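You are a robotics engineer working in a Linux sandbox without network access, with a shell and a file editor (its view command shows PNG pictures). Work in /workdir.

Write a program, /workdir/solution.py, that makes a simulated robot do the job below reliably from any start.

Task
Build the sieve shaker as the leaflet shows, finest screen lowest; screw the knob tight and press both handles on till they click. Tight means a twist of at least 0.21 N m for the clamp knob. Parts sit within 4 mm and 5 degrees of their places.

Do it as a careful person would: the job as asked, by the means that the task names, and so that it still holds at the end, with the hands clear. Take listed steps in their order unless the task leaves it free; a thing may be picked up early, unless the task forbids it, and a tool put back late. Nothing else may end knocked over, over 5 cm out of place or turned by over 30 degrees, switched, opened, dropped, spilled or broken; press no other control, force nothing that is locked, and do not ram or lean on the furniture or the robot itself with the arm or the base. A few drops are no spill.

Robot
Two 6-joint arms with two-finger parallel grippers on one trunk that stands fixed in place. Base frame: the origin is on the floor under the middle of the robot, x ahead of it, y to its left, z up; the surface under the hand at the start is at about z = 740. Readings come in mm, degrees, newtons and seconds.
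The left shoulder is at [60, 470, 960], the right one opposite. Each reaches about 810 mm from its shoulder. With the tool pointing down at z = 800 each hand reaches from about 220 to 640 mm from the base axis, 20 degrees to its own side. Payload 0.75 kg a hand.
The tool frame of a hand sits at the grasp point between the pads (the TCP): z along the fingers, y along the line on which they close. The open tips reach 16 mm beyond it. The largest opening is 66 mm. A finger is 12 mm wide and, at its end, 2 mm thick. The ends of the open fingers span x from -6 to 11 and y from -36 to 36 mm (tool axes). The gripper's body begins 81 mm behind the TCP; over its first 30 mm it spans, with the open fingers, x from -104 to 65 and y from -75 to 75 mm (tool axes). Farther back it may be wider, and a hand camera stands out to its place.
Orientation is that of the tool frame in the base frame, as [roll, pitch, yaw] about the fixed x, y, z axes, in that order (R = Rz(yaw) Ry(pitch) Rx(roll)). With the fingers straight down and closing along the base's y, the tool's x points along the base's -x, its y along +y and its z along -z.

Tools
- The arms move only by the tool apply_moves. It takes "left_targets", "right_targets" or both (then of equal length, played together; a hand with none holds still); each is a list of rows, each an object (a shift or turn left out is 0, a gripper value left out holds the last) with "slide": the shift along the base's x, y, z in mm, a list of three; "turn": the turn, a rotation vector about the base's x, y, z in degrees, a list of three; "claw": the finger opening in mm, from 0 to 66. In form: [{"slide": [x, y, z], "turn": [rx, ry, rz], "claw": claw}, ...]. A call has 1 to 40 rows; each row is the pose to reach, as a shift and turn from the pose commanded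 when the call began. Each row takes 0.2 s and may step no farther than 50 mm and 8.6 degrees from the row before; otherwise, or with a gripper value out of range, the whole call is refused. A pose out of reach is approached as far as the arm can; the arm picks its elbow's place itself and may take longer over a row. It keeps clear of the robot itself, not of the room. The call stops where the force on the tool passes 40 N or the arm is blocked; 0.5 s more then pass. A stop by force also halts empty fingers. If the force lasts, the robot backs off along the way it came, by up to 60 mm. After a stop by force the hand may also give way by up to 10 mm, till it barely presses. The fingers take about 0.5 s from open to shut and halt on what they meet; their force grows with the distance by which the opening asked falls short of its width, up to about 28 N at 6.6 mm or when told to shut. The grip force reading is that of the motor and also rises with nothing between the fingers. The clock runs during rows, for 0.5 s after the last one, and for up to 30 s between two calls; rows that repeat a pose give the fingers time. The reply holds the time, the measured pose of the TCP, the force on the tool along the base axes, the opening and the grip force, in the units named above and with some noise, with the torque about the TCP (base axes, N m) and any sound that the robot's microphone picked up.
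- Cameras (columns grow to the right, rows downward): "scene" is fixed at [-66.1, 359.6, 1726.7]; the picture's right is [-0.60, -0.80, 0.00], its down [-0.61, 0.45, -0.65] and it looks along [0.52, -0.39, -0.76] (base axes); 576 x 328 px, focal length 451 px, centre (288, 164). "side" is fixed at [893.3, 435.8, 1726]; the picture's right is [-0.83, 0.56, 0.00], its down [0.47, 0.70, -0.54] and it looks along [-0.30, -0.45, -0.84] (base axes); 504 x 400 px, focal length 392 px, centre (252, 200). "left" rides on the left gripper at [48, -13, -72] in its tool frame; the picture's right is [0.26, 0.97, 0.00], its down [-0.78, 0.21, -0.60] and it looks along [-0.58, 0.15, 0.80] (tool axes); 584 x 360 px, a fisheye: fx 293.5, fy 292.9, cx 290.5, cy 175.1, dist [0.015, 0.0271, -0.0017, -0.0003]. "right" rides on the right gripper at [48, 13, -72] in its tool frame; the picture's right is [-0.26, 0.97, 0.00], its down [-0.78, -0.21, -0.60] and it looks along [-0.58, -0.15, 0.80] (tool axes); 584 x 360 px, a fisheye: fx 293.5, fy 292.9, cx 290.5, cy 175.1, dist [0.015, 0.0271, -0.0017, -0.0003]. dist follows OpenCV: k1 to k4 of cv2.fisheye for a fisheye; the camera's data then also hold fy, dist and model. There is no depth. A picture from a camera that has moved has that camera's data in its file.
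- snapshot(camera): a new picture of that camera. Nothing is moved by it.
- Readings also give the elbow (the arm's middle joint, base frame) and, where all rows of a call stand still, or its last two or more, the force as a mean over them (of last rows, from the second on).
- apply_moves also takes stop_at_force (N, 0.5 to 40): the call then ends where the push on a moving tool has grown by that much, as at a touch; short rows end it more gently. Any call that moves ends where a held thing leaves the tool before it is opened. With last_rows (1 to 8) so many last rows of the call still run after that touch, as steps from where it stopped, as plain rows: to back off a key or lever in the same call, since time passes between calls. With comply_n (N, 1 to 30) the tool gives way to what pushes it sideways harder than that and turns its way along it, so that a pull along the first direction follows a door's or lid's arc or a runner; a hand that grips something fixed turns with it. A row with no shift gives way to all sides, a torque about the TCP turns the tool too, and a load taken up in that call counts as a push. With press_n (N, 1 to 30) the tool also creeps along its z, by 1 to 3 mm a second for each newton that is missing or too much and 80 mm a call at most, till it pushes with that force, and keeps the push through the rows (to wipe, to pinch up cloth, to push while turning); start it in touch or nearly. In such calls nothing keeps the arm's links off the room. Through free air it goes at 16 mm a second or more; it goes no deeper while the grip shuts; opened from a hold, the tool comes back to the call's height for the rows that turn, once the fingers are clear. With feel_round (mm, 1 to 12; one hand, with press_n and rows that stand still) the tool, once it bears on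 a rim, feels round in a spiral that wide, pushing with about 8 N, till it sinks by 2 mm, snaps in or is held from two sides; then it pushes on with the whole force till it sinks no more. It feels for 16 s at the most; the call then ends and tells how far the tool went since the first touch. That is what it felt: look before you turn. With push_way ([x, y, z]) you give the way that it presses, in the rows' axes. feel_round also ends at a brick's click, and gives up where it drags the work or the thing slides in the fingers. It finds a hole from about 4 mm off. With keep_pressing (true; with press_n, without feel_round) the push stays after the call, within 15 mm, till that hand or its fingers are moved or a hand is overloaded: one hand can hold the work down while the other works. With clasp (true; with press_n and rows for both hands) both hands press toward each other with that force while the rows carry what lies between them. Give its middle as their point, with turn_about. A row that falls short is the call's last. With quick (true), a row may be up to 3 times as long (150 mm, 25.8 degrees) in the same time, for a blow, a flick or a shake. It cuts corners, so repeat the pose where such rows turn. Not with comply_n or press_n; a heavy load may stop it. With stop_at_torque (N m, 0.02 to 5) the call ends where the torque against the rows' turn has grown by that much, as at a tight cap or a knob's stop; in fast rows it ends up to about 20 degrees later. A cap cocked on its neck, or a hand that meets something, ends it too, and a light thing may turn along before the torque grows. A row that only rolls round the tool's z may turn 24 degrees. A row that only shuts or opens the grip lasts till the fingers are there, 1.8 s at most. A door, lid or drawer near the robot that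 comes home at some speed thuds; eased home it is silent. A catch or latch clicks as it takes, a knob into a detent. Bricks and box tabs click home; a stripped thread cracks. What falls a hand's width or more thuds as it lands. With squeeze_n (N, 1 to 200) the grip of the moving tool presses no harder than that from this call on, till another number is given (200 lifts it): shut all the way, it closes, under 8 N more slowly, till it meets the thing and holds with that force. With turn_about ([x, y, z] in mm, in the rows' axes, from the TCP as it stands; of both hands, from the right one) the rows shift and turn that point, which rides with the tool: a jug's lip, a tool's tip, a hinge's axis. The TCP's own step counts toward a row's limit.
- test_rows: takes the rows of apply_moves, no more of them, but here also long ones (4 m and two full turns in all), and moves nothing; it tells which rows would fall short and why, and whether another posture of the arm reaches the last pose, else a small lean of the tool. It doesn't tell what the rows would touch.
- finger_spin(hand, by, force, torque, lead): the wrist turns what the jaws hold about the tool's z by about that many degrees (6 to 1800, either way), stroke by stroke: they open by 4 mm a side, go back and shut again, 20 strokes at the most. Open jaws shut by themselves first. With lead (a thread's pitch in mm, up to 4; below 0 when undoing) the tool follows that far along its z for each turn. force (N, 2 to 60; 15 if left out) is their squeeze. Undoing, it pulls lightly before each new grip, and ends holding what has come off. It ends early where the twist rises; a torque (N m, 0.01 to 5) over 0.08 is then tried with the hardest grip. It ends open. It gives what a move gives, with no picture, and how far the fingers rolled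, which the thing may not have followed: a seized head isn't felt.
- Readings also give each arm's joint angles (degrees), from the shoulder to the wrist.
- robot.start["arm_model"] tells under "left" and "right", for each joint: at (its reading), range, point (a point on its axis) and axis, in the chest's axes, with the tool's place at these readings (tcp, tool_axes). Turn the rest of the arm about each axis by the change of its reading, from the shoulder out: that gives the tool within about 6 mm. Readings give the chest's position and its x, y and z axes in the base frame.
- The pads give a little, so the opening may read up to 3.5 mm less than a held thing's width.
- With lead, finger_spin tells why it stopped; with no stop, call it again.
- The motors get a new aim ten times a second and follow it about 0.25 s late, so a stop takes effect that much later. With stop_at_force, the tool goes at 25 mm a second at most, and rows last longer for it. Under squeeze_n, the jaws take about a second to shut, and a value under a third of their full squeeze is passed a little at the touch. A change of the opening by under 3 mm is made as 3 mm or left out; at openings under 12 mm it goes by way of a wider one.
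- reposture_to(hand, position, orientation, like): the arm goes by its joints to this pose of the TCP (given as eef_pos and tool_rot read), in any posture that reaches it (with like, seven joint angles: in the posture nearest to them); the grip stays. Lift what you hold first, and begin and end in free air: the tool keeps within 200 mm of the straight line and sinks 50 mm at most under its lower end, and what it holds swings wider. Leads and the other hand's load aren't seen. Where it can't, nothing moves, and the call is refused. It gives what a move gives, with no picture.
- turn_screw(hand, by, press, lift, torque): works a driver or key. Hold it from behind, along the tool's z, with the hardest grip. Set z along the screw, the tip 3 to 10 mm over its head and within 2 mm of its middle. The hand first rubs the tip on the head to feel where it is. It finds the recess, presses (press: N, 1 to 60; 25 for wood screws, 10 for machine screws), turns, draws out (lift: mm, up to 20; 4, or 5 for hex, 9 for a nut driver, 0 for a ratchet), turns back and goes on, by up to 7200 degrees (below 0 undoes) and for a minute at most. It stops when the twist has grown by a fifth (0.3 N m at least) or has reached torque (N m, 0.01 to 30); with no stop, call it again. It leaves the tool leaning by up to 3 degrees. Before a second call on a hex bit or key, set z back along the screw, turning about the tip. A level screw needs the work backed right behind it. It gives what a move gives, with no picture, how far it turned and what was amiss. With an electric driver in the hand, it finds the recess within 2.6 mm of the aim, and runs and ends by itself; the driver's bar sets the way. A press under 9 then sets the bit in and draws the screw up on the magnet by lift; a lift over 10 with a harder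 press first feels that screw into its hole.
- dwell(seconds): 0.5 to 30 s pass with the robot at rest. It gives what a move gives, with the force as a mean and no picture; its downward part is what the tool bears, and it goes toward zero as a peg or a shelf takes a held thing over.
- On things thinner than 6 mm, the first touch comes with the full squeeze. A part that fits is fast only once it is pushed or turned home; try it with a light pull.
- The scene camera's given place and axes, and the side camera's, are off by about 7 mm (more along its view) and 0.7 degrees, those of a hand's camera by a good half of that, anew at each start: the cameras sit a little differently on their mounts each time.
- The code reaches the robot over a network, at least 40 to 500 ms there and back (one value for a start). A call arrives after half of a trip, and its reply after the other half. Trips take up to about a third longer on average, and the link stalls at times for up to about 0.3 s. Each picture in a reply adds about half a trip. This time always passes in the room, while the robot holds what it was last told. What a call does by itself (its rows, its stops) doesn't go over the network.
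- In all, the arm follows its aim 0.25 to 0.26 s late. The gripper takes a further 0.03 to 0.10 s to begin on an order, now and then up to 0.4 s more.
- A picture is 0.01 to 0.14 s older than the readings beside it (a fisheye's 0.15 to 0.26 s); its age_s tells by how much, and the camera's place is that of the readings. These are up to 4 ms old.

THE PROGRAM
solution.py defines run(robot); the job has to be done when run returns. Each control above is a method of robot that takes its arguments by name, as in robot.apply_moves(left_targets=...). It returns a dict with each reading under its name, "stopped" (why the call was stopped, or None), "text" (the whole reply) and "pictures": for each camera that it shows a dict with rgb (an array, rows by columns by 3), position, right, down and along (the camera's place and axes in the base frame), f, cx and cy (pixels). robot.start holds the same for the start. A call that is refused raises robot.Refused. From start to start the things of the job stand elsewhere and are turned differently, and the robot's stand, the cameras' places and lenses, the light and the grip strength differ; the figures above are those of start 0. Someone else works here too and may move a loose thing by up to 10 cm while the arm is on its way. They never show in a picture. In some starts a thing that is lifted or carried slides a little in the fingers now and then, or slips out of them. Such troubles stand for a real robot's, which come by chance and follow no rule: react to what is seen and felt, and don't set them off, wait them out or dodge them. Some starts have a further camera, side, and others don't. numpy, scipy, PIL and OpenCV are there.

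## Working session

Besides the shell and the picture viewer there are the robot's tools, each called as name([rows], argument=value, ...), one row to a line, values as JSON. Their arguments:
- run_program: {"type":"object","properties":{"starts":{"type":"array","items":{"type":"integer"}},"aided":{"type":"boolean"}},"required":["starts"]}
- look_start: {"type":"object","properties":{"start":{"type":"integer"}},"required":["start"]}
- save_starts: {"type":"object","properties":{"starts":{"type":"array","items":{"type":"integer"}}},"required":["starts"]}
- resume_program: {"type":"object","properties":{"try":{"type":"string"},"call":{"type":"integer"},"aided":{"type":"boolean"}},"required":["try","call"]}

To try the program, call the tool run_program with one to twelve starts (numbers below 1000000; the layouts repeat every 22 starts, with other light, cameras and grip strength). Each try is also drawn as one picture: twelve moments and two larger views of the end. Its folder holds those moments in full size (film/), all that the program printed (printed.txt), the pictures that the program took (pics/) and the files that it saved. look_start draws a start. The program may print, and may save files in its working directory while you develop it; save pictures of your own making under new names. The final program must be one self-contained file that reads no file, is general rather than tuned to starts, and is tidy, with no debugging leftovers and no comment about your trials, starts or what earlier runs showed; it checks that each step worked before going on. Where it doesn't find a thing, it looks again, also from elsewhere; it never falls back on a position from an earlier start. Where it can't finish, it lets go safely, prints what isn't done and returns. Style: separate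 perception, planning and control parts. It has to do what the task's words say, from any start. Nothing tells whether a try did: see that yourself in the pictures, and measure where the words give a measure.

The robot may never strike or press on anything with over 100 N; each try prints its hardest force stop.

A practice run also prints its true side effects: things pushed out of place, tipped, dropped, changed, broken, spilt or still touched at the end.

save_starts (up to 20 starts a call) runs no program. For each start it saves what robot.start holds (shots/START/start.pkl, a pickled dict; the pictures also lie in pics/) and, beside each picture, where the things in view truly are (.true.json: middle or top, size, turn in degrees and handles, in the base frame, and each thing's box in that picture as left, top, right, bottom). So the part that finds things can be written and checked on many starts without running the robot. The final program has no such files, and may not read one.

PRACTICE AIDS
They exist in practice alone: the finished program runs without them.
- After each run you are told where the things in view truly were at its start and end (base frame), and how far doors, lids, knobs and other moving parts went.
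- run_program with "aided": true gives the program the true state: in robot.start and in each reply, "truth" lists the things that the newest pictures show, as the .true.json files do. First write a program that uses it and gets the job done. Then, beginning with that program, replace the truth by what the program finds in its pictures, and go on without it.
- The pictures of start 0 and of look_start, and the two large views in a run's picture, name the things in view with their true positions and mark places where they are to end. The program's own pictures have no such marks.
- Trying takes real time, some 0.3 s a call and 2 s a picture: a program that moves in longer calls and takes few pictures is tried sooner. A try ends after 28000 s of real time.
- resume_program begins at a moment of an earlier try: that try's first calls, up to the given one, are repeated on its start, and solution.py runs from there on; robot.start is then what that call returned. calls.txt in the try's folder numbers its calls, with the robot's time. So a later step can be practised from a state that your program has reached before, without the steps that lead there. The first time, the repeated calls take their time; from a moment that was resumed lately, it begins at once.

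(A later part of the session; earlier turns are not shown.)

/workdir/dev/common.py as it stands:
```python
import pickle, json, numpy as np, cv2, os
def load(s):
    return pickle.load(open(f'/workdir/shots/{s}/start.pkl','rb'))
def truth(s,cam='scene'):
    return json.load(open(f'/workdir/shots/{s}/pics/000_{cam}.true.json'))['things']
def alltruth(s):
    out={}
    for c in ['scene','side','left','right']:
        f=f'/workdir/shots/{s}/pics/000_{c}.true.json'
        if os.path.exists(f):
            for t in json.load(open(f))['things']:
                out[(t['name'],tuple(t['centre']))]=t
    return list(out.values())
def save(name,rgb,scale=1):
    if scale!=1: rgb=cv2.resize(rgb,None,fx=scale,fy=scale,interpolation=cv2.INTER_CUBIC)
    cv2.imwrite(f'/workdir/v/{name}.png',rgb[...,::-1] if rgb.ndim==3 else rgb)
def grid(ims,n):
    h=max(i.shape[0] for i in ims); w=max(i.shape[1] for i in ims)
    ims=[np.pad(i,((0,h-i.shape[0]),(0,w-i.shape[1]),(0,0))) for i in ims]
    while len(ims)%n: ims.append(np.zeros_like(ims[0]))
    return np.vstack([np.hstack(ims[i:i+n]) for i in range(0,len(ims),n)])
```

View /workdir/v/a.png

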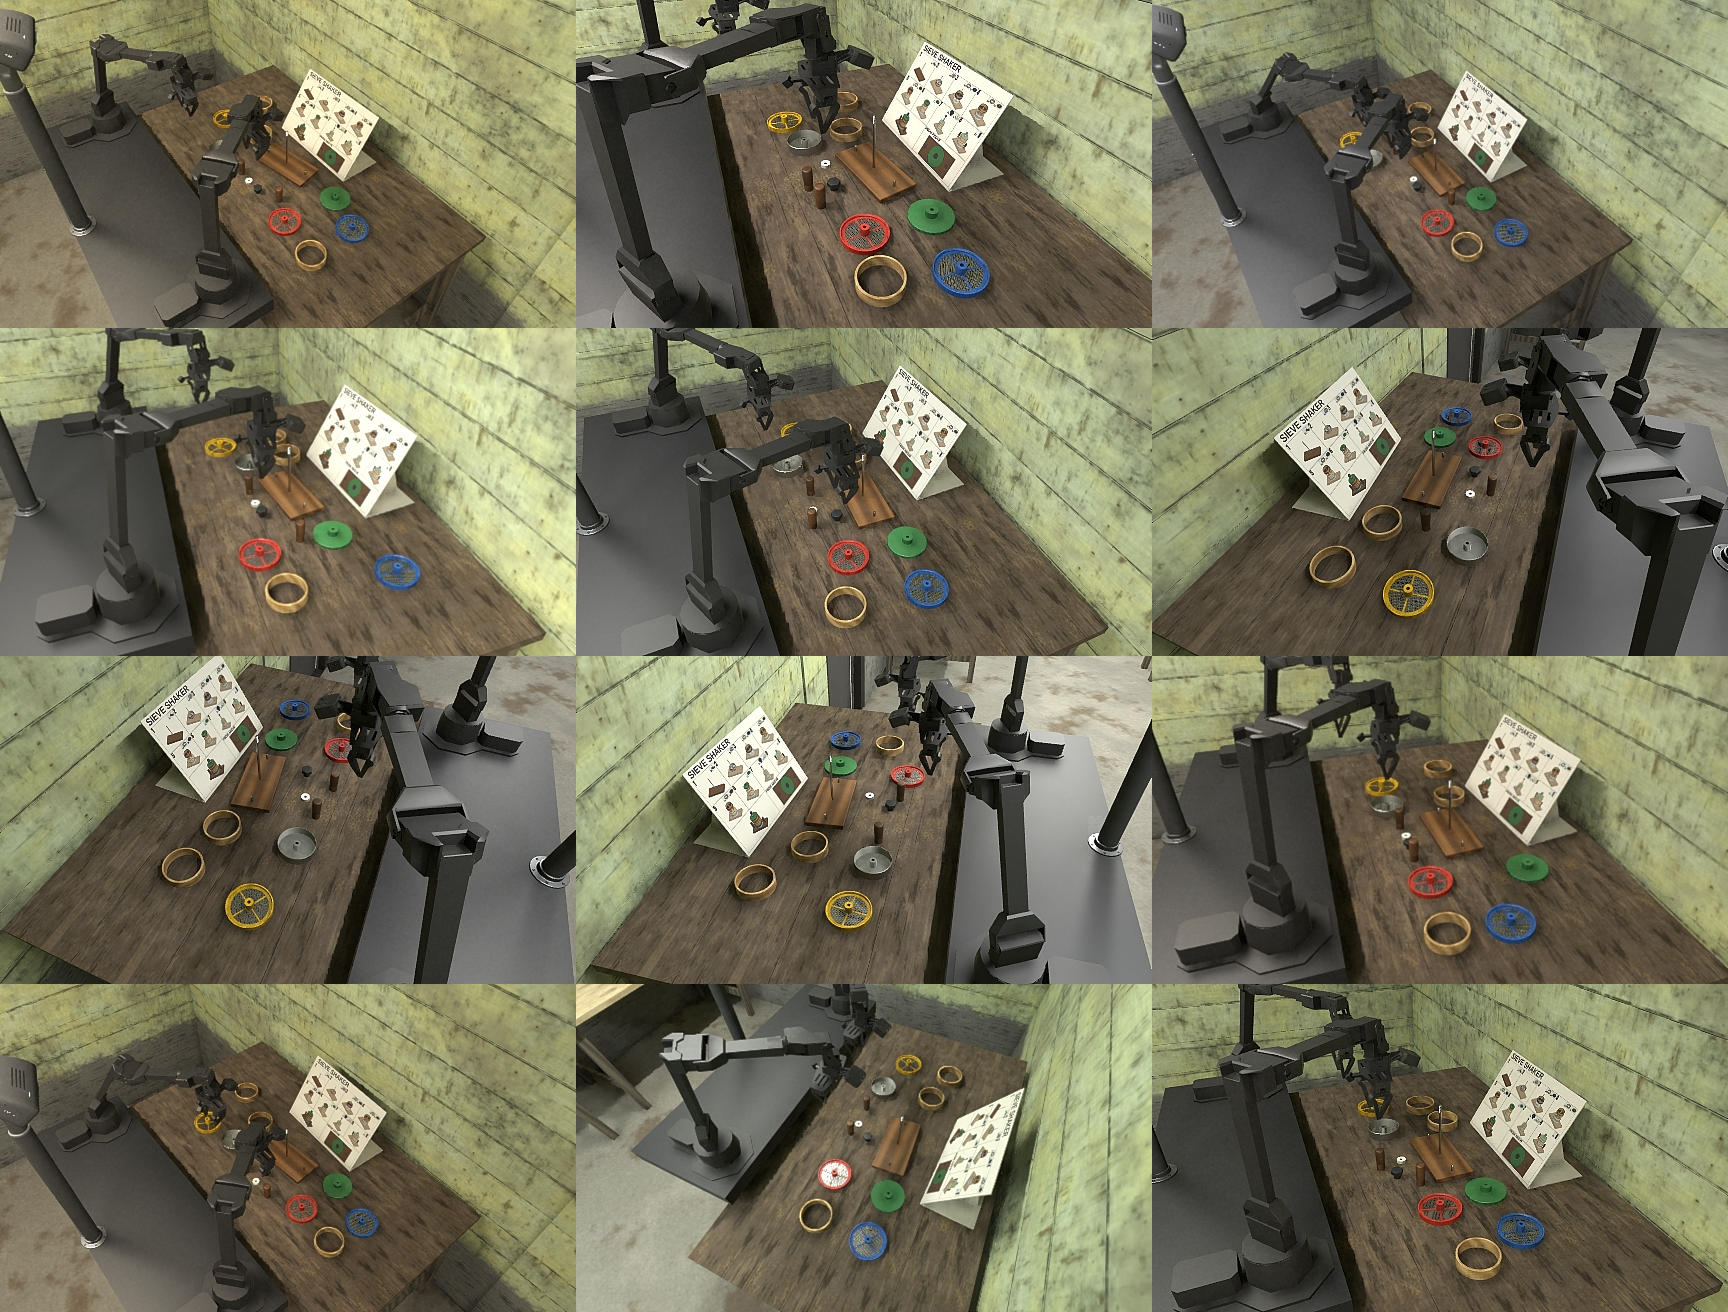

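View /workdir/v/b.png

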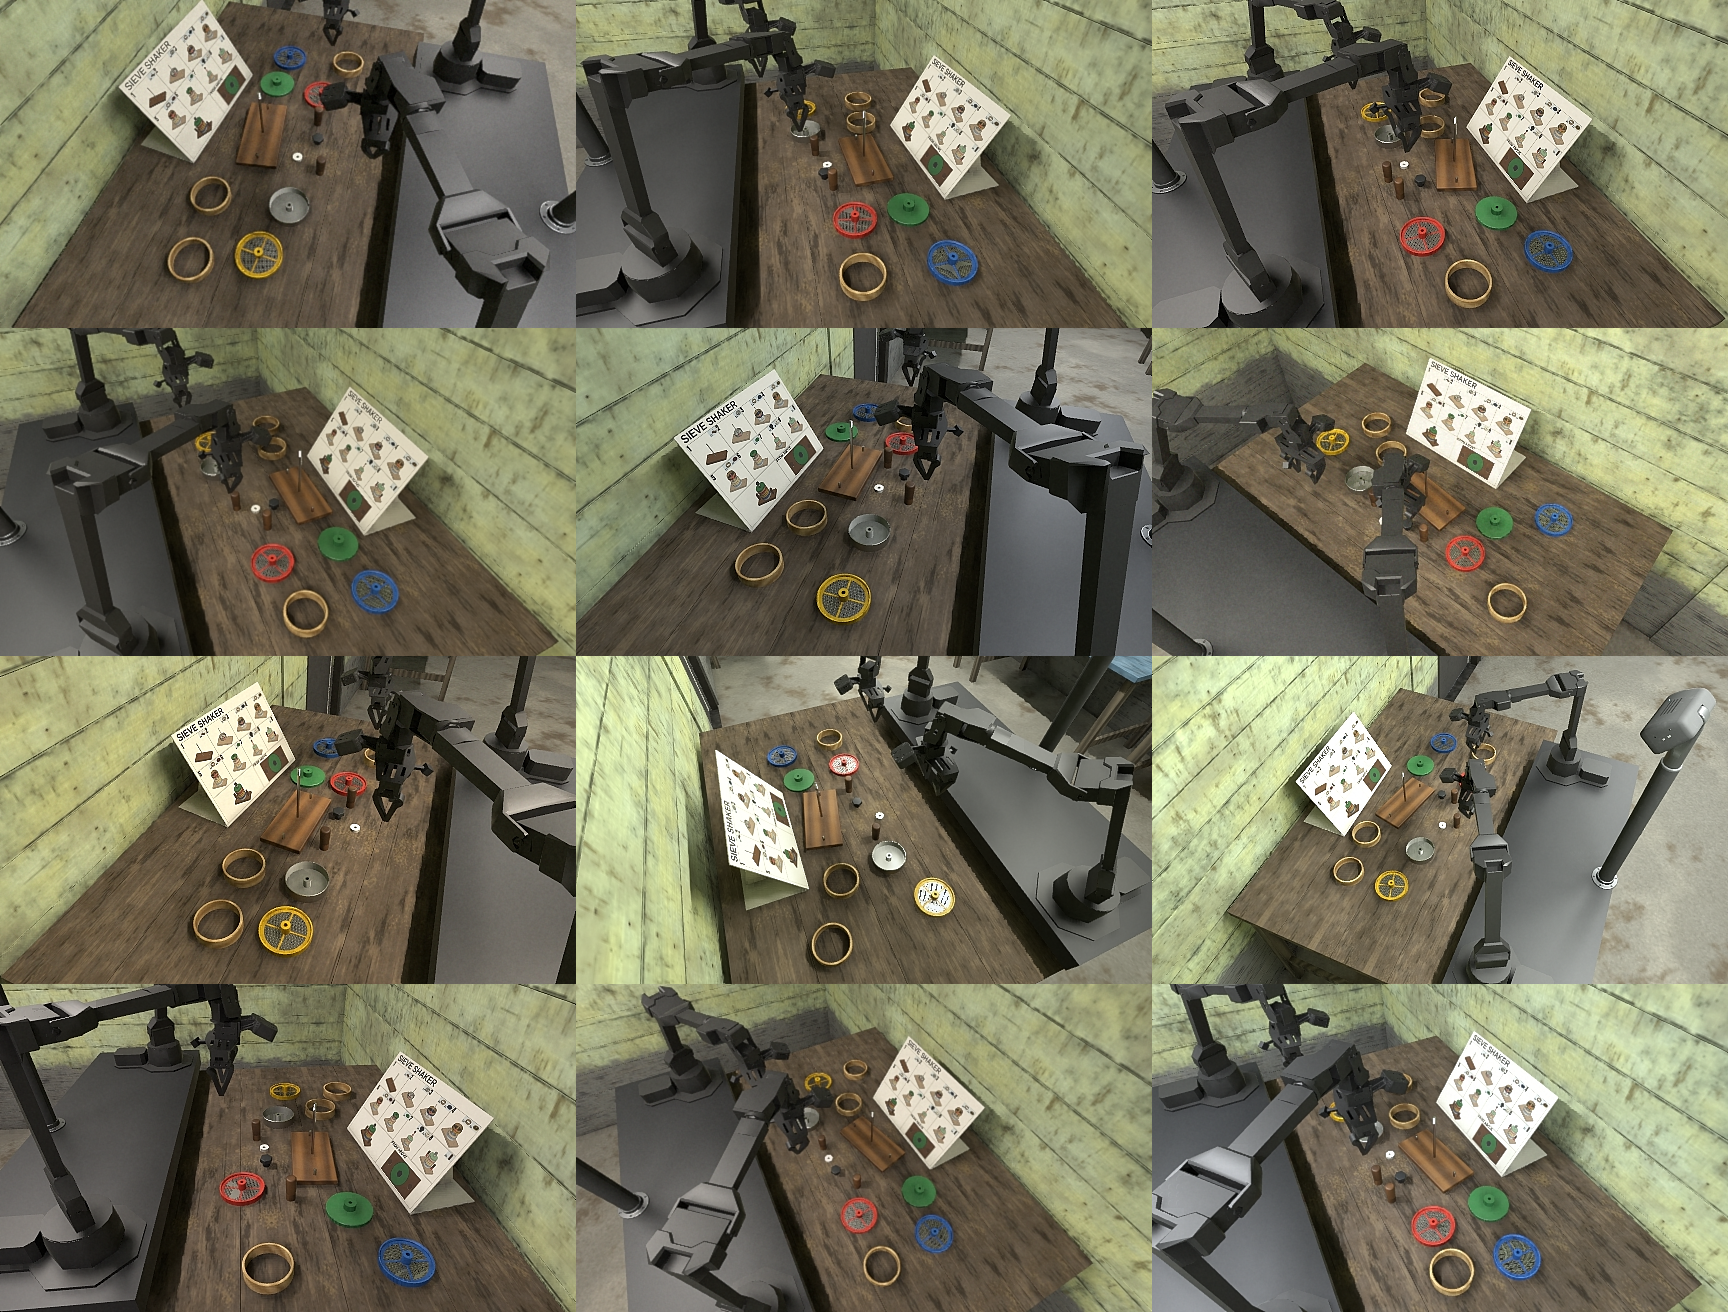

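View /workdir/v/c.png

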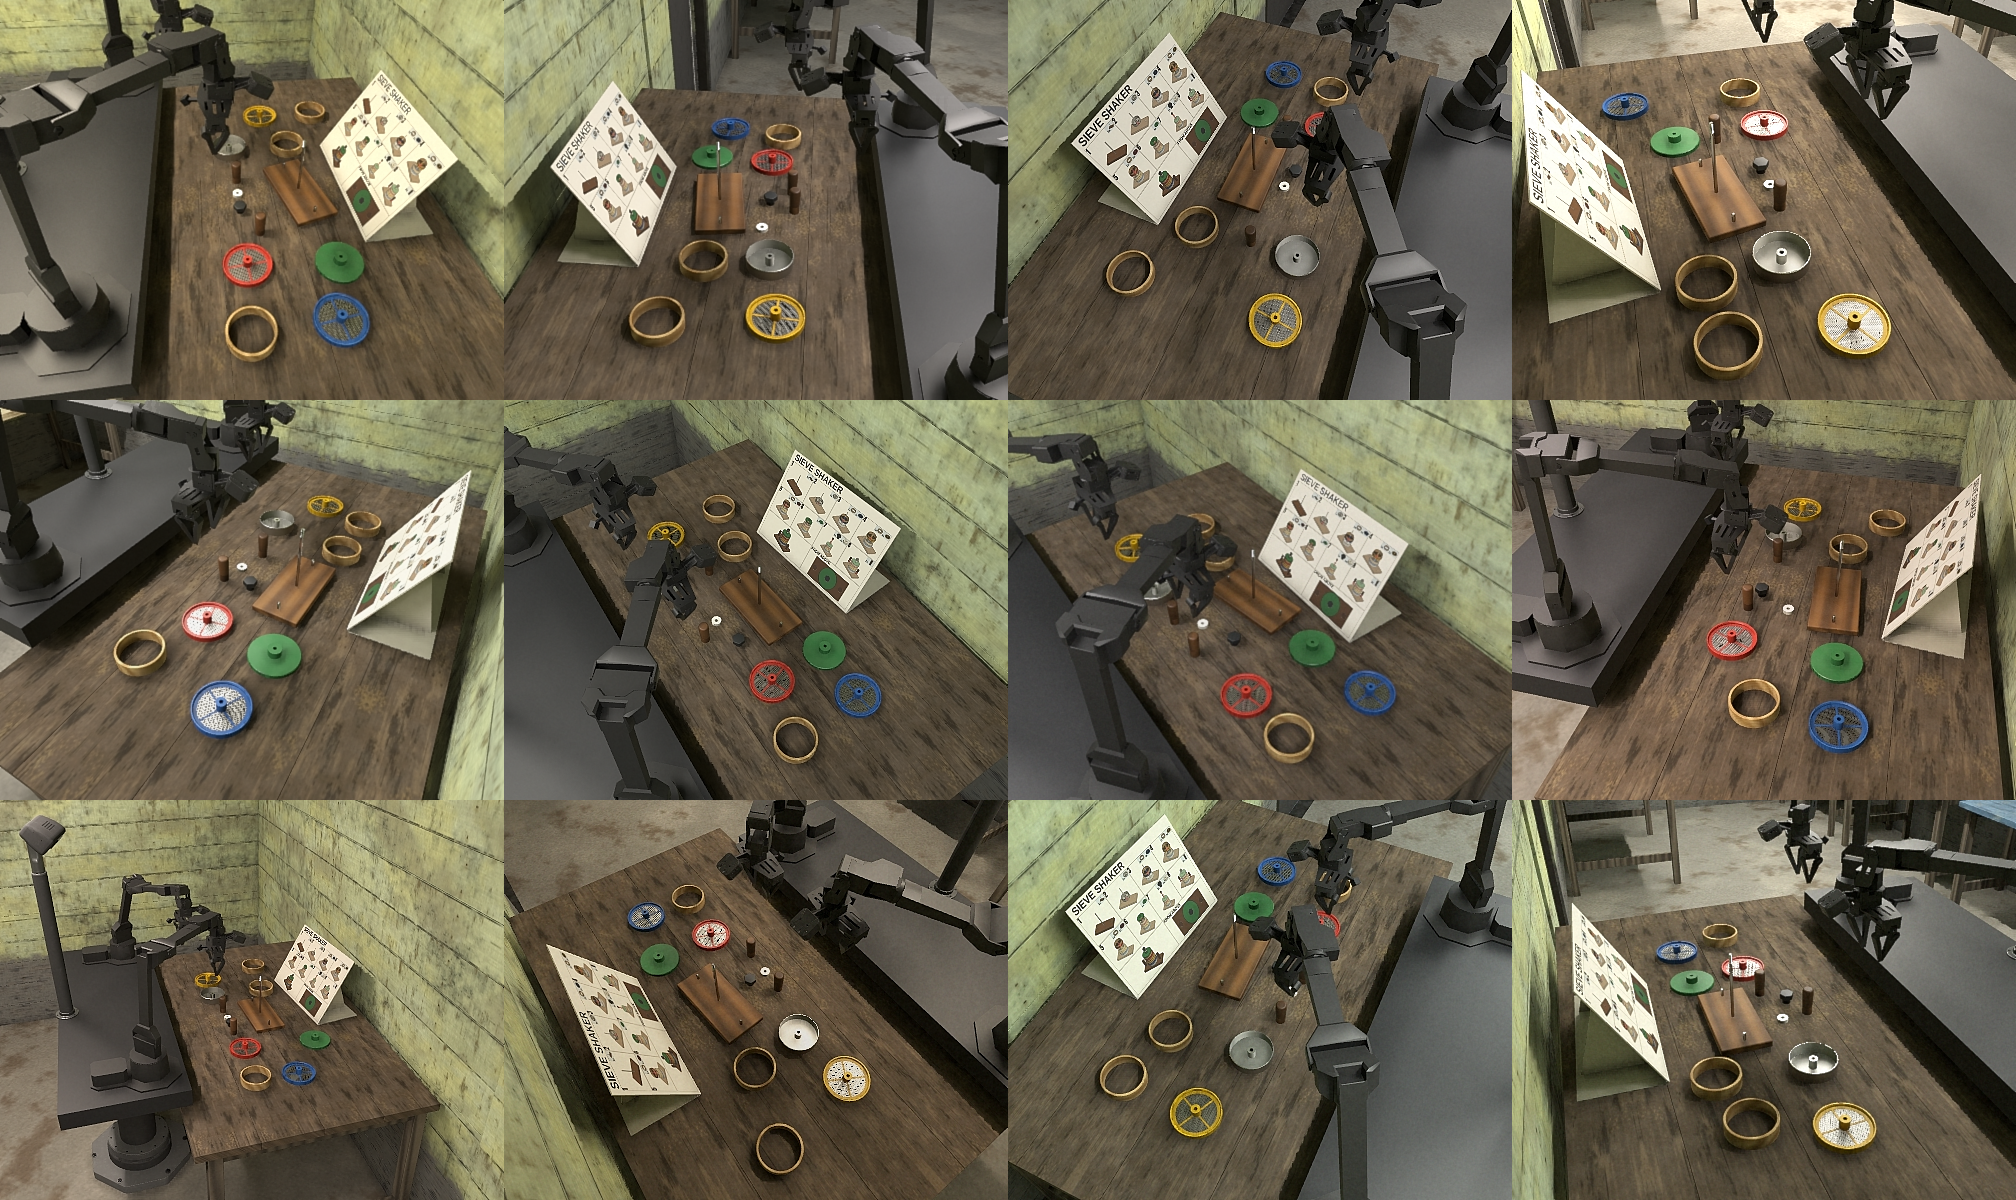

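```bash
cd /workdir; cat > dev/xlib.py <<'E'
import numpy as np, pickle, time, os
from scipy.spatial.transform import Rotation as Rot
def rpy(a): return Rot.from_euler('xyz',a,degrees=True).as_matrix()
def rv(v): return Rot.from_rotvec(np.array(v,float),degrees=True).as_matrix()
def logr(R): return Rot.from_matrix(R).as_rotvec(degrees=True)
DOWN=np.diag([-1.,1,-1])
def ori(yaw=0,lean=0,roll=0):
    # lean>0: fingers point forward
    return rv([0,0,yaw])@rv([0,-lean,0])@DOWN@rv([0,0,roll])
class X:
    def __init__(s,robot):
        s.r=robot; s.last=robot.start; s.log=[]
        s.cmd={h:s.pose(h) for h in('left','right')}
    def pose(s,h): return np.array(s.last[h+'_eef_pos'],float),rpy(s.last[h+'_tool_rot'])
    def note(s,tag,r):
        s.last=r; d=dict(r); d['tag']=tag; d['cmd']=dict(s.cmd); s.log.append(d); return r
    def go(s,h,p=None,R=None,claw=None,step=30,astep=7,hold=2,tag='go',**kw):
        p0,R0=s.cmd[h]
        p=p0 if p is None else np.array(p,float); R=R0 if R is None else R
        d=p-p0; w=logr(R@R0.T)
        n=int(max(1,np.ceil(np.linalg.norm(d)/step),np.ceil(np.linalg.norm(w)/astep)))
        rows=[dict(slide=(d*min(1,k/n)).tolist(),turn=(w*min(1,k/n)).tolist()) for k in range(1,n+1+hold)]
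        if claw is not None:
            for r in rows: r['claw']=claw
        t=time.time()
        r=s.r.apply_moves(**{h+'_targets':rows},**kw)
        s.cmd[h]=(p,R); s.note(tag,r)
        q,Q=s.pose(h)
        print(len(s.log)-1,tag,h,'t',r['t'],'cmd',p.round(1),'err',(q-p).round(1),logr(Q@R.T).round(1),'F',r[h+'_force'],'w',r[h+'_width'],r['stopped'],list(r.get('pictures',{})),'%.1fs'%(time.time()-t))
        return r
    def snap(s,c,tag='snap'):
        t=time.time()
        r=s.r.snapshot(camera=c); d=dict(r); d['tag']=tag; d['cmd']=dict(s.cmd); s.log.append(d)
        print(len(s.log)-1,tag,c,list(r.get('pictures',{})),'%.1fs'%(time.time()-t))
        return r
    def dump(s): pickle.dump(s.log,open('log.pkl','wb'))
E
cat > dev/x1.py <<'E'
def run(robot):
    print(os.getcwd(), os.path.exists('/workdir/dev/xlib.py'), [a for a in dir(robot) if not a.startswith('_')])
    x=X(robot)
    try:
        print(robot.start.keys())
        r=x.go('left',[330,250,1000],ori(0,0))
        print(r['text']); print(r.keys())
        r=x.snap('left'); print(r['text']); print(r.keys())
        x.go('right',[450,-200,1050],ori(0,20))
        x.go('right',[640,-200,1030],ori(0,20)); x.snap('right','leaflet')
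        x.go('right',[690,-260,960],ori(0,20)); x.snap('right','leaflet')
        x.go('right',[690,-260,900],ori(0,20)); x.snap('right','leaflet')
        x.go('right',[690,-230,1020],ori(0,20))
        x.go('right',[700,-80,1020],ori(10,0)); x.snap('right','leaflet')
        x.go('right',[560,-106,1000],ori(0,0)); x.snap('right','rod')
        x.go('right',[530,-106,970],ori(0,0)); x.snap('right','rod')
        x.go('right',[450,-106,970],ori(0,0)); x.snap('right','rod')
        x.go('right',[470,-106,880],ori(0,0)); x.snap('right','base')
        x.go('right',[420,-100,850],ori(0,0)); x.snap('right','knob')
        x.go('right',[357,-231,860],ori(0,0)); x.snap('right','coarse')
        x.go('right',[357,-231,810],ori(0,0)); x.snap('right','coarse')
        x.go('left',[485,127,860],ori(0,0)); x.snap('left','pan')
        x.go('left',[485,127,810],ori(0,0)); x.snap('left','pan')
        x.go('left',[643,171,810],ori(0,0)); x.snap('left','hoop')
    finally:
        x.dump()
E
cat dev/xlib.py dev/x1.py > solution.py
```

```text
(no output)
```

run_program(starts=[0], aided=true)

```text
start 0: the program ran to its end; ended at 29 s after 32 calls; force stops 0; side effects: none; picture: runs/003_start0/film.png
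truly, at the start (base frame, mm): shaker base middle [570.0, -106.0, 837.0], turned -95.0 degrees; catch pan middle [485.0, 127.0, 755.0], turned -57.0 degrees; fine screen middle [716.0, -507.0, 755.0], turned -94.0 degrees; wooden hoop middle [736.0, 308.0, 755.0], turned -90.0 degrees; medium screen middle [530.0, 342.0, 755.0], turned -95.0 degrees; wooden hoop middle [412.0, -500.0, 755.0], turned -95.0 degrees; coarse screen middle [357.0, -231.0, 755.0], turned -98.0 degrees; wooden hoop middle [643.0, 171.0, 755.0], turned -102.0 degrees; shaker cover middle [631.0, -335.0, 754.0], turned -93.0 degrees; thick washer middle [427.0, -44.0, 745.0], turned -98.0 degrees; clamp knob middle [429.0, -125.0, 754.0], turned -78.0 degrees; wooden handle middle [405.0, 17.0, 776.0], turned -69.0 degrees; wooden handle middle [486.0, -274.0, 776.0], turned -79.0 degrees
truly, at the end (base frame, mm): shaker base middle [570.0, -106.0, 837.0], turned -95.0 degrees; catch pan middle [485.0, 127.0, 755.0], turned -57.0 degrees; fine screen middle [716.0, -507.0, 755.0], turned -94.0 degrees; wooden hoop middle [736.0, 308.0, 755.0], turned -90.0 degrees; medium screen middle [530.0, 342.0, 755.0], turned -95.0 degrees; wooden hoop middle [412.0, -500.0, 755.0], turned -95.0 degrees; coarse screen middle [357.0, -231.0, 755.0], turned -98.0 degrees; wooden hoop middle [643.0, 171.0, 755.0], turned -102.0 degrees; shaker cover middle [631.0, -335.0, 754.0], turned -93.0 degrees; thick washer middle [427.0, -44.0, 745.0], turned -98.0 degrees; clamp knob middle [429.0, -125.0, 754.0], turned -78.0 degrees; wooden handle middle [405.0, 17.0, 776.0], turned -69.0 degrees; wooden handle middle [486.0, -274.0, 776.0], turned -79.0 degrees; shaker leaflet middle [844.0, -143.0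, 873.0], turned -81.0 degrees
s'])
1 snap left ['left'] 1.1s
taken
dict_keys(['stopped', 'text', 'taken', 'truth', 'pictures'])
2 go right t 4.0 cmd [ 450. -200. 1050.] err [ 0.3  0.1 -3.3] [-0.2  0.3  0.3] F [2.2, 1.5, 1.1] w 66.0 None [] 0.8s
3 go right t 5.9 cmd [ 640. -200. 1030.] err [-35.4   0.4   2.4] [ 0.1 -0.5  0.1] F [-10.5, -5.4, -2.4] w 66.0 None [] 0.8s
4 leaflet right ['right'] 1.1s
5 go right t 7.7 cmd [ 690. -260.  960.] err [-35.6  -1.5  -3. ] [-0.1  0.1 -0.1] F [8.7, 2.9, 2.8] w 66.0 None [] 0.9s
6 leaflet right ['right'] 1.0s
7 go right t 9.2 cmd [ 690. -260.  900.] err [-38.5  -2.2 -16.3] [-0.4  1.4  0.2] F [18.1, 7.3, -0.5] w 66.0 None [] 0.9s
8 leaflet right ['right'] 1.0s
9 go right t 10.6 cmd [ 690. -230. 1020.] err [-36.5 -12.5 -47.2] [ 0.3 -0.2  0. ] F [-7.5, -3.4, -1.3] w 66.0 None [] 0.7s
10 go right t 11.4 cmd [ 700.  -80. 1020.] err [ -47.8 -163.1  -51.5] [  1.7 -19.6  -9.9] F [-8.2, -4.3, -0.1] w 66.0 None [] 0.4s
11 leaflet right ['right'] 1.1s
12 go right t 13.7 cmd [ 560. -106. 1000.] err [ -46.6 -161.1  -53.2] [ -2.2 -19.3  -9.5] F [9.9, 5.9, 0.3] w 66.0 None [] 0.9s
13 rod right ['right'] 1.3s
14 go right t 15.1 cmd [ 530. -106.  970.] err [ -48.9 -162.3  -53.2] [ -2.4 -19.2  -9.4] F [10.1, 5.7, -0.9] w 66.0 None [] 0.7s
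15 rod right ['right'] 1.0s
16 go right t 16.8 cmd [ 450. -106.  970.] err [ -48.5 -162.7  -48.8] [ -2.3 -19.6  -9.5] F [7.3, 4.2, -1.7] w 66.0 None [] 0.8s
17 rod right ['right'] 1.3s
18 go right t 18.6 cmd [ 470. -106.  880.] err [ -48.3 -161.1  -41. ] [ -1.5 -20.6  -9.5] F [1.2, 1.7, 3.3] w 66.0 None [] 0.7s
19 base right ['right'] 1.0s
20 go right t 20.0 cmd [ 420. -100.  850.] err [ -48.5 -163.8  -44.1] [ -2.1 -20.2  -9.7] F [3.1, 4.6, -0.5] w 66.0 None [] 0.6s
21 knob right ['right'] 1.1s
22 go right t 22.1 cmd [ 357. -231.  860.] err [ -49.5 -161.2  -42.8] [ -1.9 -20.1  -9.5] F [5.2, 3.6, -3.7] w 66.0 None [] 1.2s
23 coarse right ['right'] 1.5s
24 go right t 23.5 cmd [ 357. -231.  810.] err [ -46.6 -160.8  -39. ] [ -1.4 -21.   -9.7] F [1.3, 0.4, 1.4] w 66.0 None [] 0.6s
25 coarse right ['right'] 0.8s
26 go left t 26.4 cmd [485. 127. 860.] err [-3.6  2.6  0.9] [-0.3 -0.2  0.1] F [-10.7, 7.6, -0.9] w 66.0 None [] 1.8s
27 pan left ['left'] 0.8s
28 go left t 27.8 cmd [485. 127. 810.] err [-1.6  1.   5.8] [-0.6 -0.5  0.1] F [2.6, -2.2, 3.2] w 66.0 None [] 0.7s
29 pan left ['left'] 0.9s
30 go left t 29.2 cmd [643. 171. 810.] err [-65.7 -16.9  14. ] [-1.  -1.3  0.3] F [-20.9, 12.0, 5.1] w 66.0 None [] 0.8s
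31 hoop left ['left'] 0.9s
```

```bash
cd /workdir; ls runs/003_start0 runs/003_start0/*/ | head -70; head -c 3000 runs/003_start0/printed.txt; cat runs/003_start0/calls.txt | head -12; cd dev; python3 -c "
from common import *
L=pickle.load(open('../runs/003_start0/log.pkl','rb'))
for i in (3,9,10,30): print(i,L[i]['text'],'\n')
save('a',grid([L[i]['pictures']['right']['rgb'] for i in (4,6,8,11)],2),1.6)
"
```

```text
runs/003_start0:
calls.txt
film
film.png
log.pkl
pics
printed.txt
solution.py

runs/003_start0/film/:
00_0s.png
01_6s.png
02_6s.png
03_11s.png
04_11s.png
05_17s.png
06_17s.png
07_22s.png
08_22s.png
09_28s.png
10_28s.png
11_29s.png

runs/003_start0/pics/:
000_left.json
000_left.png
000_right.json
000_right.png
000_scene.json
000_scene.png
000_side.json
000_side.png
002_left.json
002_left.png
006_right.json
006_right.png
008_right.json
008_right.png
010_right.json
010_right.png
014_right.json
014_right.png
016_right.json
016_right.png
018_right.json
018_right.png
021_right.json
021_right.png
023_right.json
023_right.png
025_right.json
025_right.png
028_right.json
028_right.png
030_right.json
030_right.png
032_left.json
032_left.png
035_left.json
035_left.png
037_left.json
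037_left.png
/workdir/runs/003_start0 True ['Refused', 'start']
dict_keys(['stopped', 'text', 't', 'left_eef_pos', 'left_tool_rot', 'left_force', 'left_wrist_torque', 'left_width', 'left_grip_force', 'left_joint angles', 'left_elbow', 'right_eef_pos', 'right_tool_rot', 'right_force', 'right_wrist_torque', 'right_width', 'right_grip_force', 'right_joint angles', 'right_elbow', 'chest position', 'chest axes', 'truth', 'pictures', 'arm_model'])
0 go left t 2.2 cmd [ 330.  250. 1000.] err [ 0.4 -0.6  0.9] [-0.1  0.2  0.1] F [6.6, -5.3, 1.5] w 66.0 None [] 0.9s
t: 2.2
left_eef_pos: [330.4, 249.4, 1000.9]
left_tool_rot: [-179.9, -0.2, -179.9]
left_force: [6.6, -5.3, 1.5]
left_mean force: [6.5, -5.41, 1.41]
left_wrist_torque: [0.03, 0.18, 0.01]
left_width: 66.0
left_grip_force: 0.1
left_joint angles: [39.1, -0.8, 0.0, 102.3, 0.2, 78.6, 39.2]
left_elbow: [102.9, 434.9, 1261.2]
right_eef_pos: [425.8, -280.8, 980.1]
right_tool_rot: [-179.5, -0.7, -179.8]
right_force: [-0.4, 0.4, -0.2]
right_mean force: [-0.75, -0.23, -0.1]
right_wrist_torque: [0.01, 0.04, 0.0]
right_width: 66.0
right_grip_force: 0.0
right_joint angles: [27.4, 12.1, 0.0, 89.7, -0.1, 79.1, 27.1]
right_elbow: [168.1, -414.1, 1240.9]
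left joints allow a turn about the tool's z of: [210.0, -130.0]
chest position: [-0.0, -0.2, 960.0]
chest axes: [[1.0, 0.0, 0.0], [0.0, 1.0, 0.0], [0.0, 0.0, 1.0]]
dict_keys(['stopped', 'text', 't', 'left_eef_pos', 'left_tool_rot', 'left_force', 'left_mean force', 'left_wrist_torque', 'left_width', 'left_grip_force', 'left_joint angles', 'left_elbow', 'right_eef_pos', 'right_tool_rot', 'right_force', 'right_mean force', 'right_wrist_torque', 'right_width', 'right_grip_force', 'right_joint angles', 'right_elbow', "left joints allow a turn about the tool's z of", 'chest position', 'chest axes', 'truth', 'pictures'])
1 snap left ['left'] 1.1s
taken
dict_keys(['stopped', 'text', 'taken', 'truth', 'pictures'])
2 go right t 4.0 cmd [ 450. -200. 1050.] err [ 0.3  0.1 -3.3] [-0.2  0.3  0.3] F [2.2, 1.5, 1.1] w 66.0 None [] 0.8s
3 go right t 5.9 cmd [ 640. -200. 1030.] err [-35.4   0.4   2.4] [ 0.1 -0.5  0.1] F [-10.5, -5.4, -2.4] w 66.0 None [] 0.8s
4 leaflet right ['right'] 1.1s
5 go right t 7.7 cmd [ 690. -260.  960.] err [-35.6  -1.5  -3. ] [-0.1  0.1 -0.1] F [8.7, 2.9, 2.8] w 66.0 None [] 0.9s
6 leaflet right ['right'] 1.0s
7 go right t 9.2 cmd [ 690. -260.  900.] err [-38.5  -2.2 -16.3] [-0.4  1.4  0.2] F [18.1, 7.3, -0.5] w 66.0 None [] 0.9s
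8 leaflet right ['right'] 1.0s
9 go right t 10.6 cmd [ 690. -230. 1020.] err [-36.5 -12.5 -47.2] [ 0.3 -0.2  0. ] F [-7.5, -3.4, -1.3] w 66.0 None [] 0.7s
10 go right t 11.4 cmd [ 700.  -80. 1020.] err [ -47.8 -163.1  -51.5] [  1.7 -19.6  -9.9] F [-8.2, -4.3, -0.1] w 66.0 None [] 0.4s
11 leaflet right ['right'] 1.1s
12 go right t 13.7 cmd [ 560. -106. 1000.] err [ -46.6 -161.1  -53.2] [ -2.2 -19.3  -9.5] F [9.9, 5.9, 0.3] w 66.0 None [] 0.9s
13 rod right ['right'] 1.3s
14 go right t 15.1 cmd [ 530. -106.  970.] err [ -48.9 -162.3  -53.2] [ -1 2.2 s apply_moves
2 2.2 s snapshot
3 4.0 s apply_moves
4 5.9 s apply_moves
5 6.0 s snapshot
6 7.7 s apply_moves
7 7.8 s snapshot
8 9.2 s apply_moves
9 9.2 s snapshot
10 10.6 s apply_moves
11 11.4 s apply_moves
12 11.4 s snapshot
3 t: 5.9
left_eef_pos: [330.0, 249.7, 1000.8]
left_tool_rot: [-179.9, -0.2, -179.9]
left_force: [6.8, -4.0, 0.5]
left_wrist_torque: [0.05, 0.13, 0.01]
left_width: 66.0
left_grip_force: 0.0
left_joint angles: [39.1, -0.9, 0.0, 102.5, 0.2, 78.6, 39.2]
left_elbow: [102.9, 434.9, 1261.2]
right_eef_pos: [604.6, -199.6, 1032.4]
right_tool_rot: [179.9, 20.5, -179.9]
right_force: [-10.5, -5.4, -2.4]
right_wrist_torque: [0.06, -0.2, 0.02]
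right_width: 66.0
right_grip_force: 0.1
right_joint angles: [29.6, 49.9, 0.0, 18.2, -9.8, 93.8, 27.3]
right_elbow: [293.1, -338.2, 1108.0]
right hand out of reach, approached as far as the arm can: row 6 (row 6: the arm is stretched; short by 9.0 mm and 0.0 degrees)
right joints allow a turn about the tool's z of: [140.0, -200.0]
chest position: [-0.0, -0.2, 960.0]
chest axes: [[1.0, 0.0, 0.0], [0.0, 1.0, 0.0], [0.0, 0.0, 1.0]] 

9 t: 10.6
left_eef_pos: [329.6, 249.9, 1000.8]
left_tool_rot: [-179.9, -0.2, -179.9]
left_force: [5.2, -3.7, 0.8]
left_wrist_torque: [0.04, 0.11, 0.01]
left_width: 66.0
left_grip_force: 0.0
left_joint angles: [39.1, -1.0, 0.0, 102.6, 0.2, 78.5, 39.2]
left_elbow: [102.0, 436.1, 1260.9]
right_eef_pos: [653.5, -242.5, 972.8]
right_tool_rot: [179.7, 20.2, 179.9]
right_force: [-7.5, -3.4, -1.3]
right_wrist_torque: [0.18, -0.17, 0.0]
right_width: 66.0
right_grip_force: 0.1
right_joint angles: [23.4, 57.1, 0.0, 16.0, -7.6, 88.2, 22.3]
right_elbow: [320.9, -356.8, 1073.1]
right hand out of reach, approached as far as the arm can: row 4 (row 4: the arm is stretched; short by 26.0 mm and 0.0 degrees)
right joints allow a turn about the tool's z of: [150.0, -190.0]
chest position: [-0.0, -0.2, 960.0]
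chest axes: [[1.0, 0.0, 0.0], [0.0, 1.0, 0.0], [0.0, 0.0, 1.0]] 

10 t: 11.4
left_eef_pos: [329.5, 250.0, 1000.8]
left_tool_rot: [-179.9, -0.2, -179.9]
left_force: [4.1, -4.2, 0.9]
left_wrist_torque: [0.07, 0.13, 0.01]
left_width: 66.0
left_grip_force: 0.0
left_joint angles: [39.1, -1.0, 0.0, 102.6, 0.2, 78.5, 39.2]
left_elbow: [102.0, 436.1, 1260.9]
right_eef_pos: [652.2, -243.1, 968.5]
right_tool_rot: [180.0, 19.6, -180.0]
right_force: [-8.2, -4.3, -0.1]
right_wrist_torque: [0.13, -0.19, 0.08]
right_width: 66.0
right_grip_force: 0.1
right_joint angles: [23.4, 57.3, 0.0, 16.3, -7.6, 88.4, 22.4]
right_elbow: [320.9, -357.0, 1072.1]
right hand out of reach, approached as far as the arm can: row 1 (row 1: the arm is stretched; short by 25.0 mm and 4.0 degrees)
right joints allow a turn about the tool's z of: [150.0, -190.0]
chest position: [-0.0, -0.2, 960.0]
chest axes: [[1.0, 0.0, 0.0], [0.0, 1.0, 0.0], [0.0, 0.0, 1.0]] 

30 t: 29.2
left_eef_pos: [577.3, 154.1, 824.0]
left_tool_rot: [-179.0, 1.3, -179.7]
left_force: [-20.9, 12.0, 5.1]
left_wrist_torque: [0.01, -0.15, -0.01]
left_width: 66.0
left_grip_force: 0.0
left_joint angles: [31.3, 68.2, 0.0, 20.4, 0.2, 89.8, 31.6]
left_elbow: [316.9, 314.2, 1015.9]
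left hand out of reach, approached as far as the arm can: row 4 (row 4: joint 2 at its end (1 is at the shoulder); short by 14.0 mm and 0.0 degrees)
right_eef_pos: [309.3, -392.4, 770.3]
right_tool_rot: [179.7, 20.9, 170.2]
right_force: [-0.3, -0.9, 0.6]
right_wrist_torque: [-0.15, -0.09, -0.11]
right_width: 66.0
right_grip_force: 0.0
right_joint angles: [26.3, 10.4, 0.0, 152.7, -92.0, 11.8, 126.3]
right_elbow: [161.1, -420.0, 1243.9]
left joints allow a turn about the tool's z of: [200.0, -140.0]
chest position: [-0.0, -0.2, 960.0]
chest axes: [[1.0, 0.0, 0.0], [0.0, 1.0, 0.0], [0.0, 0.0, 1.0]] 
```

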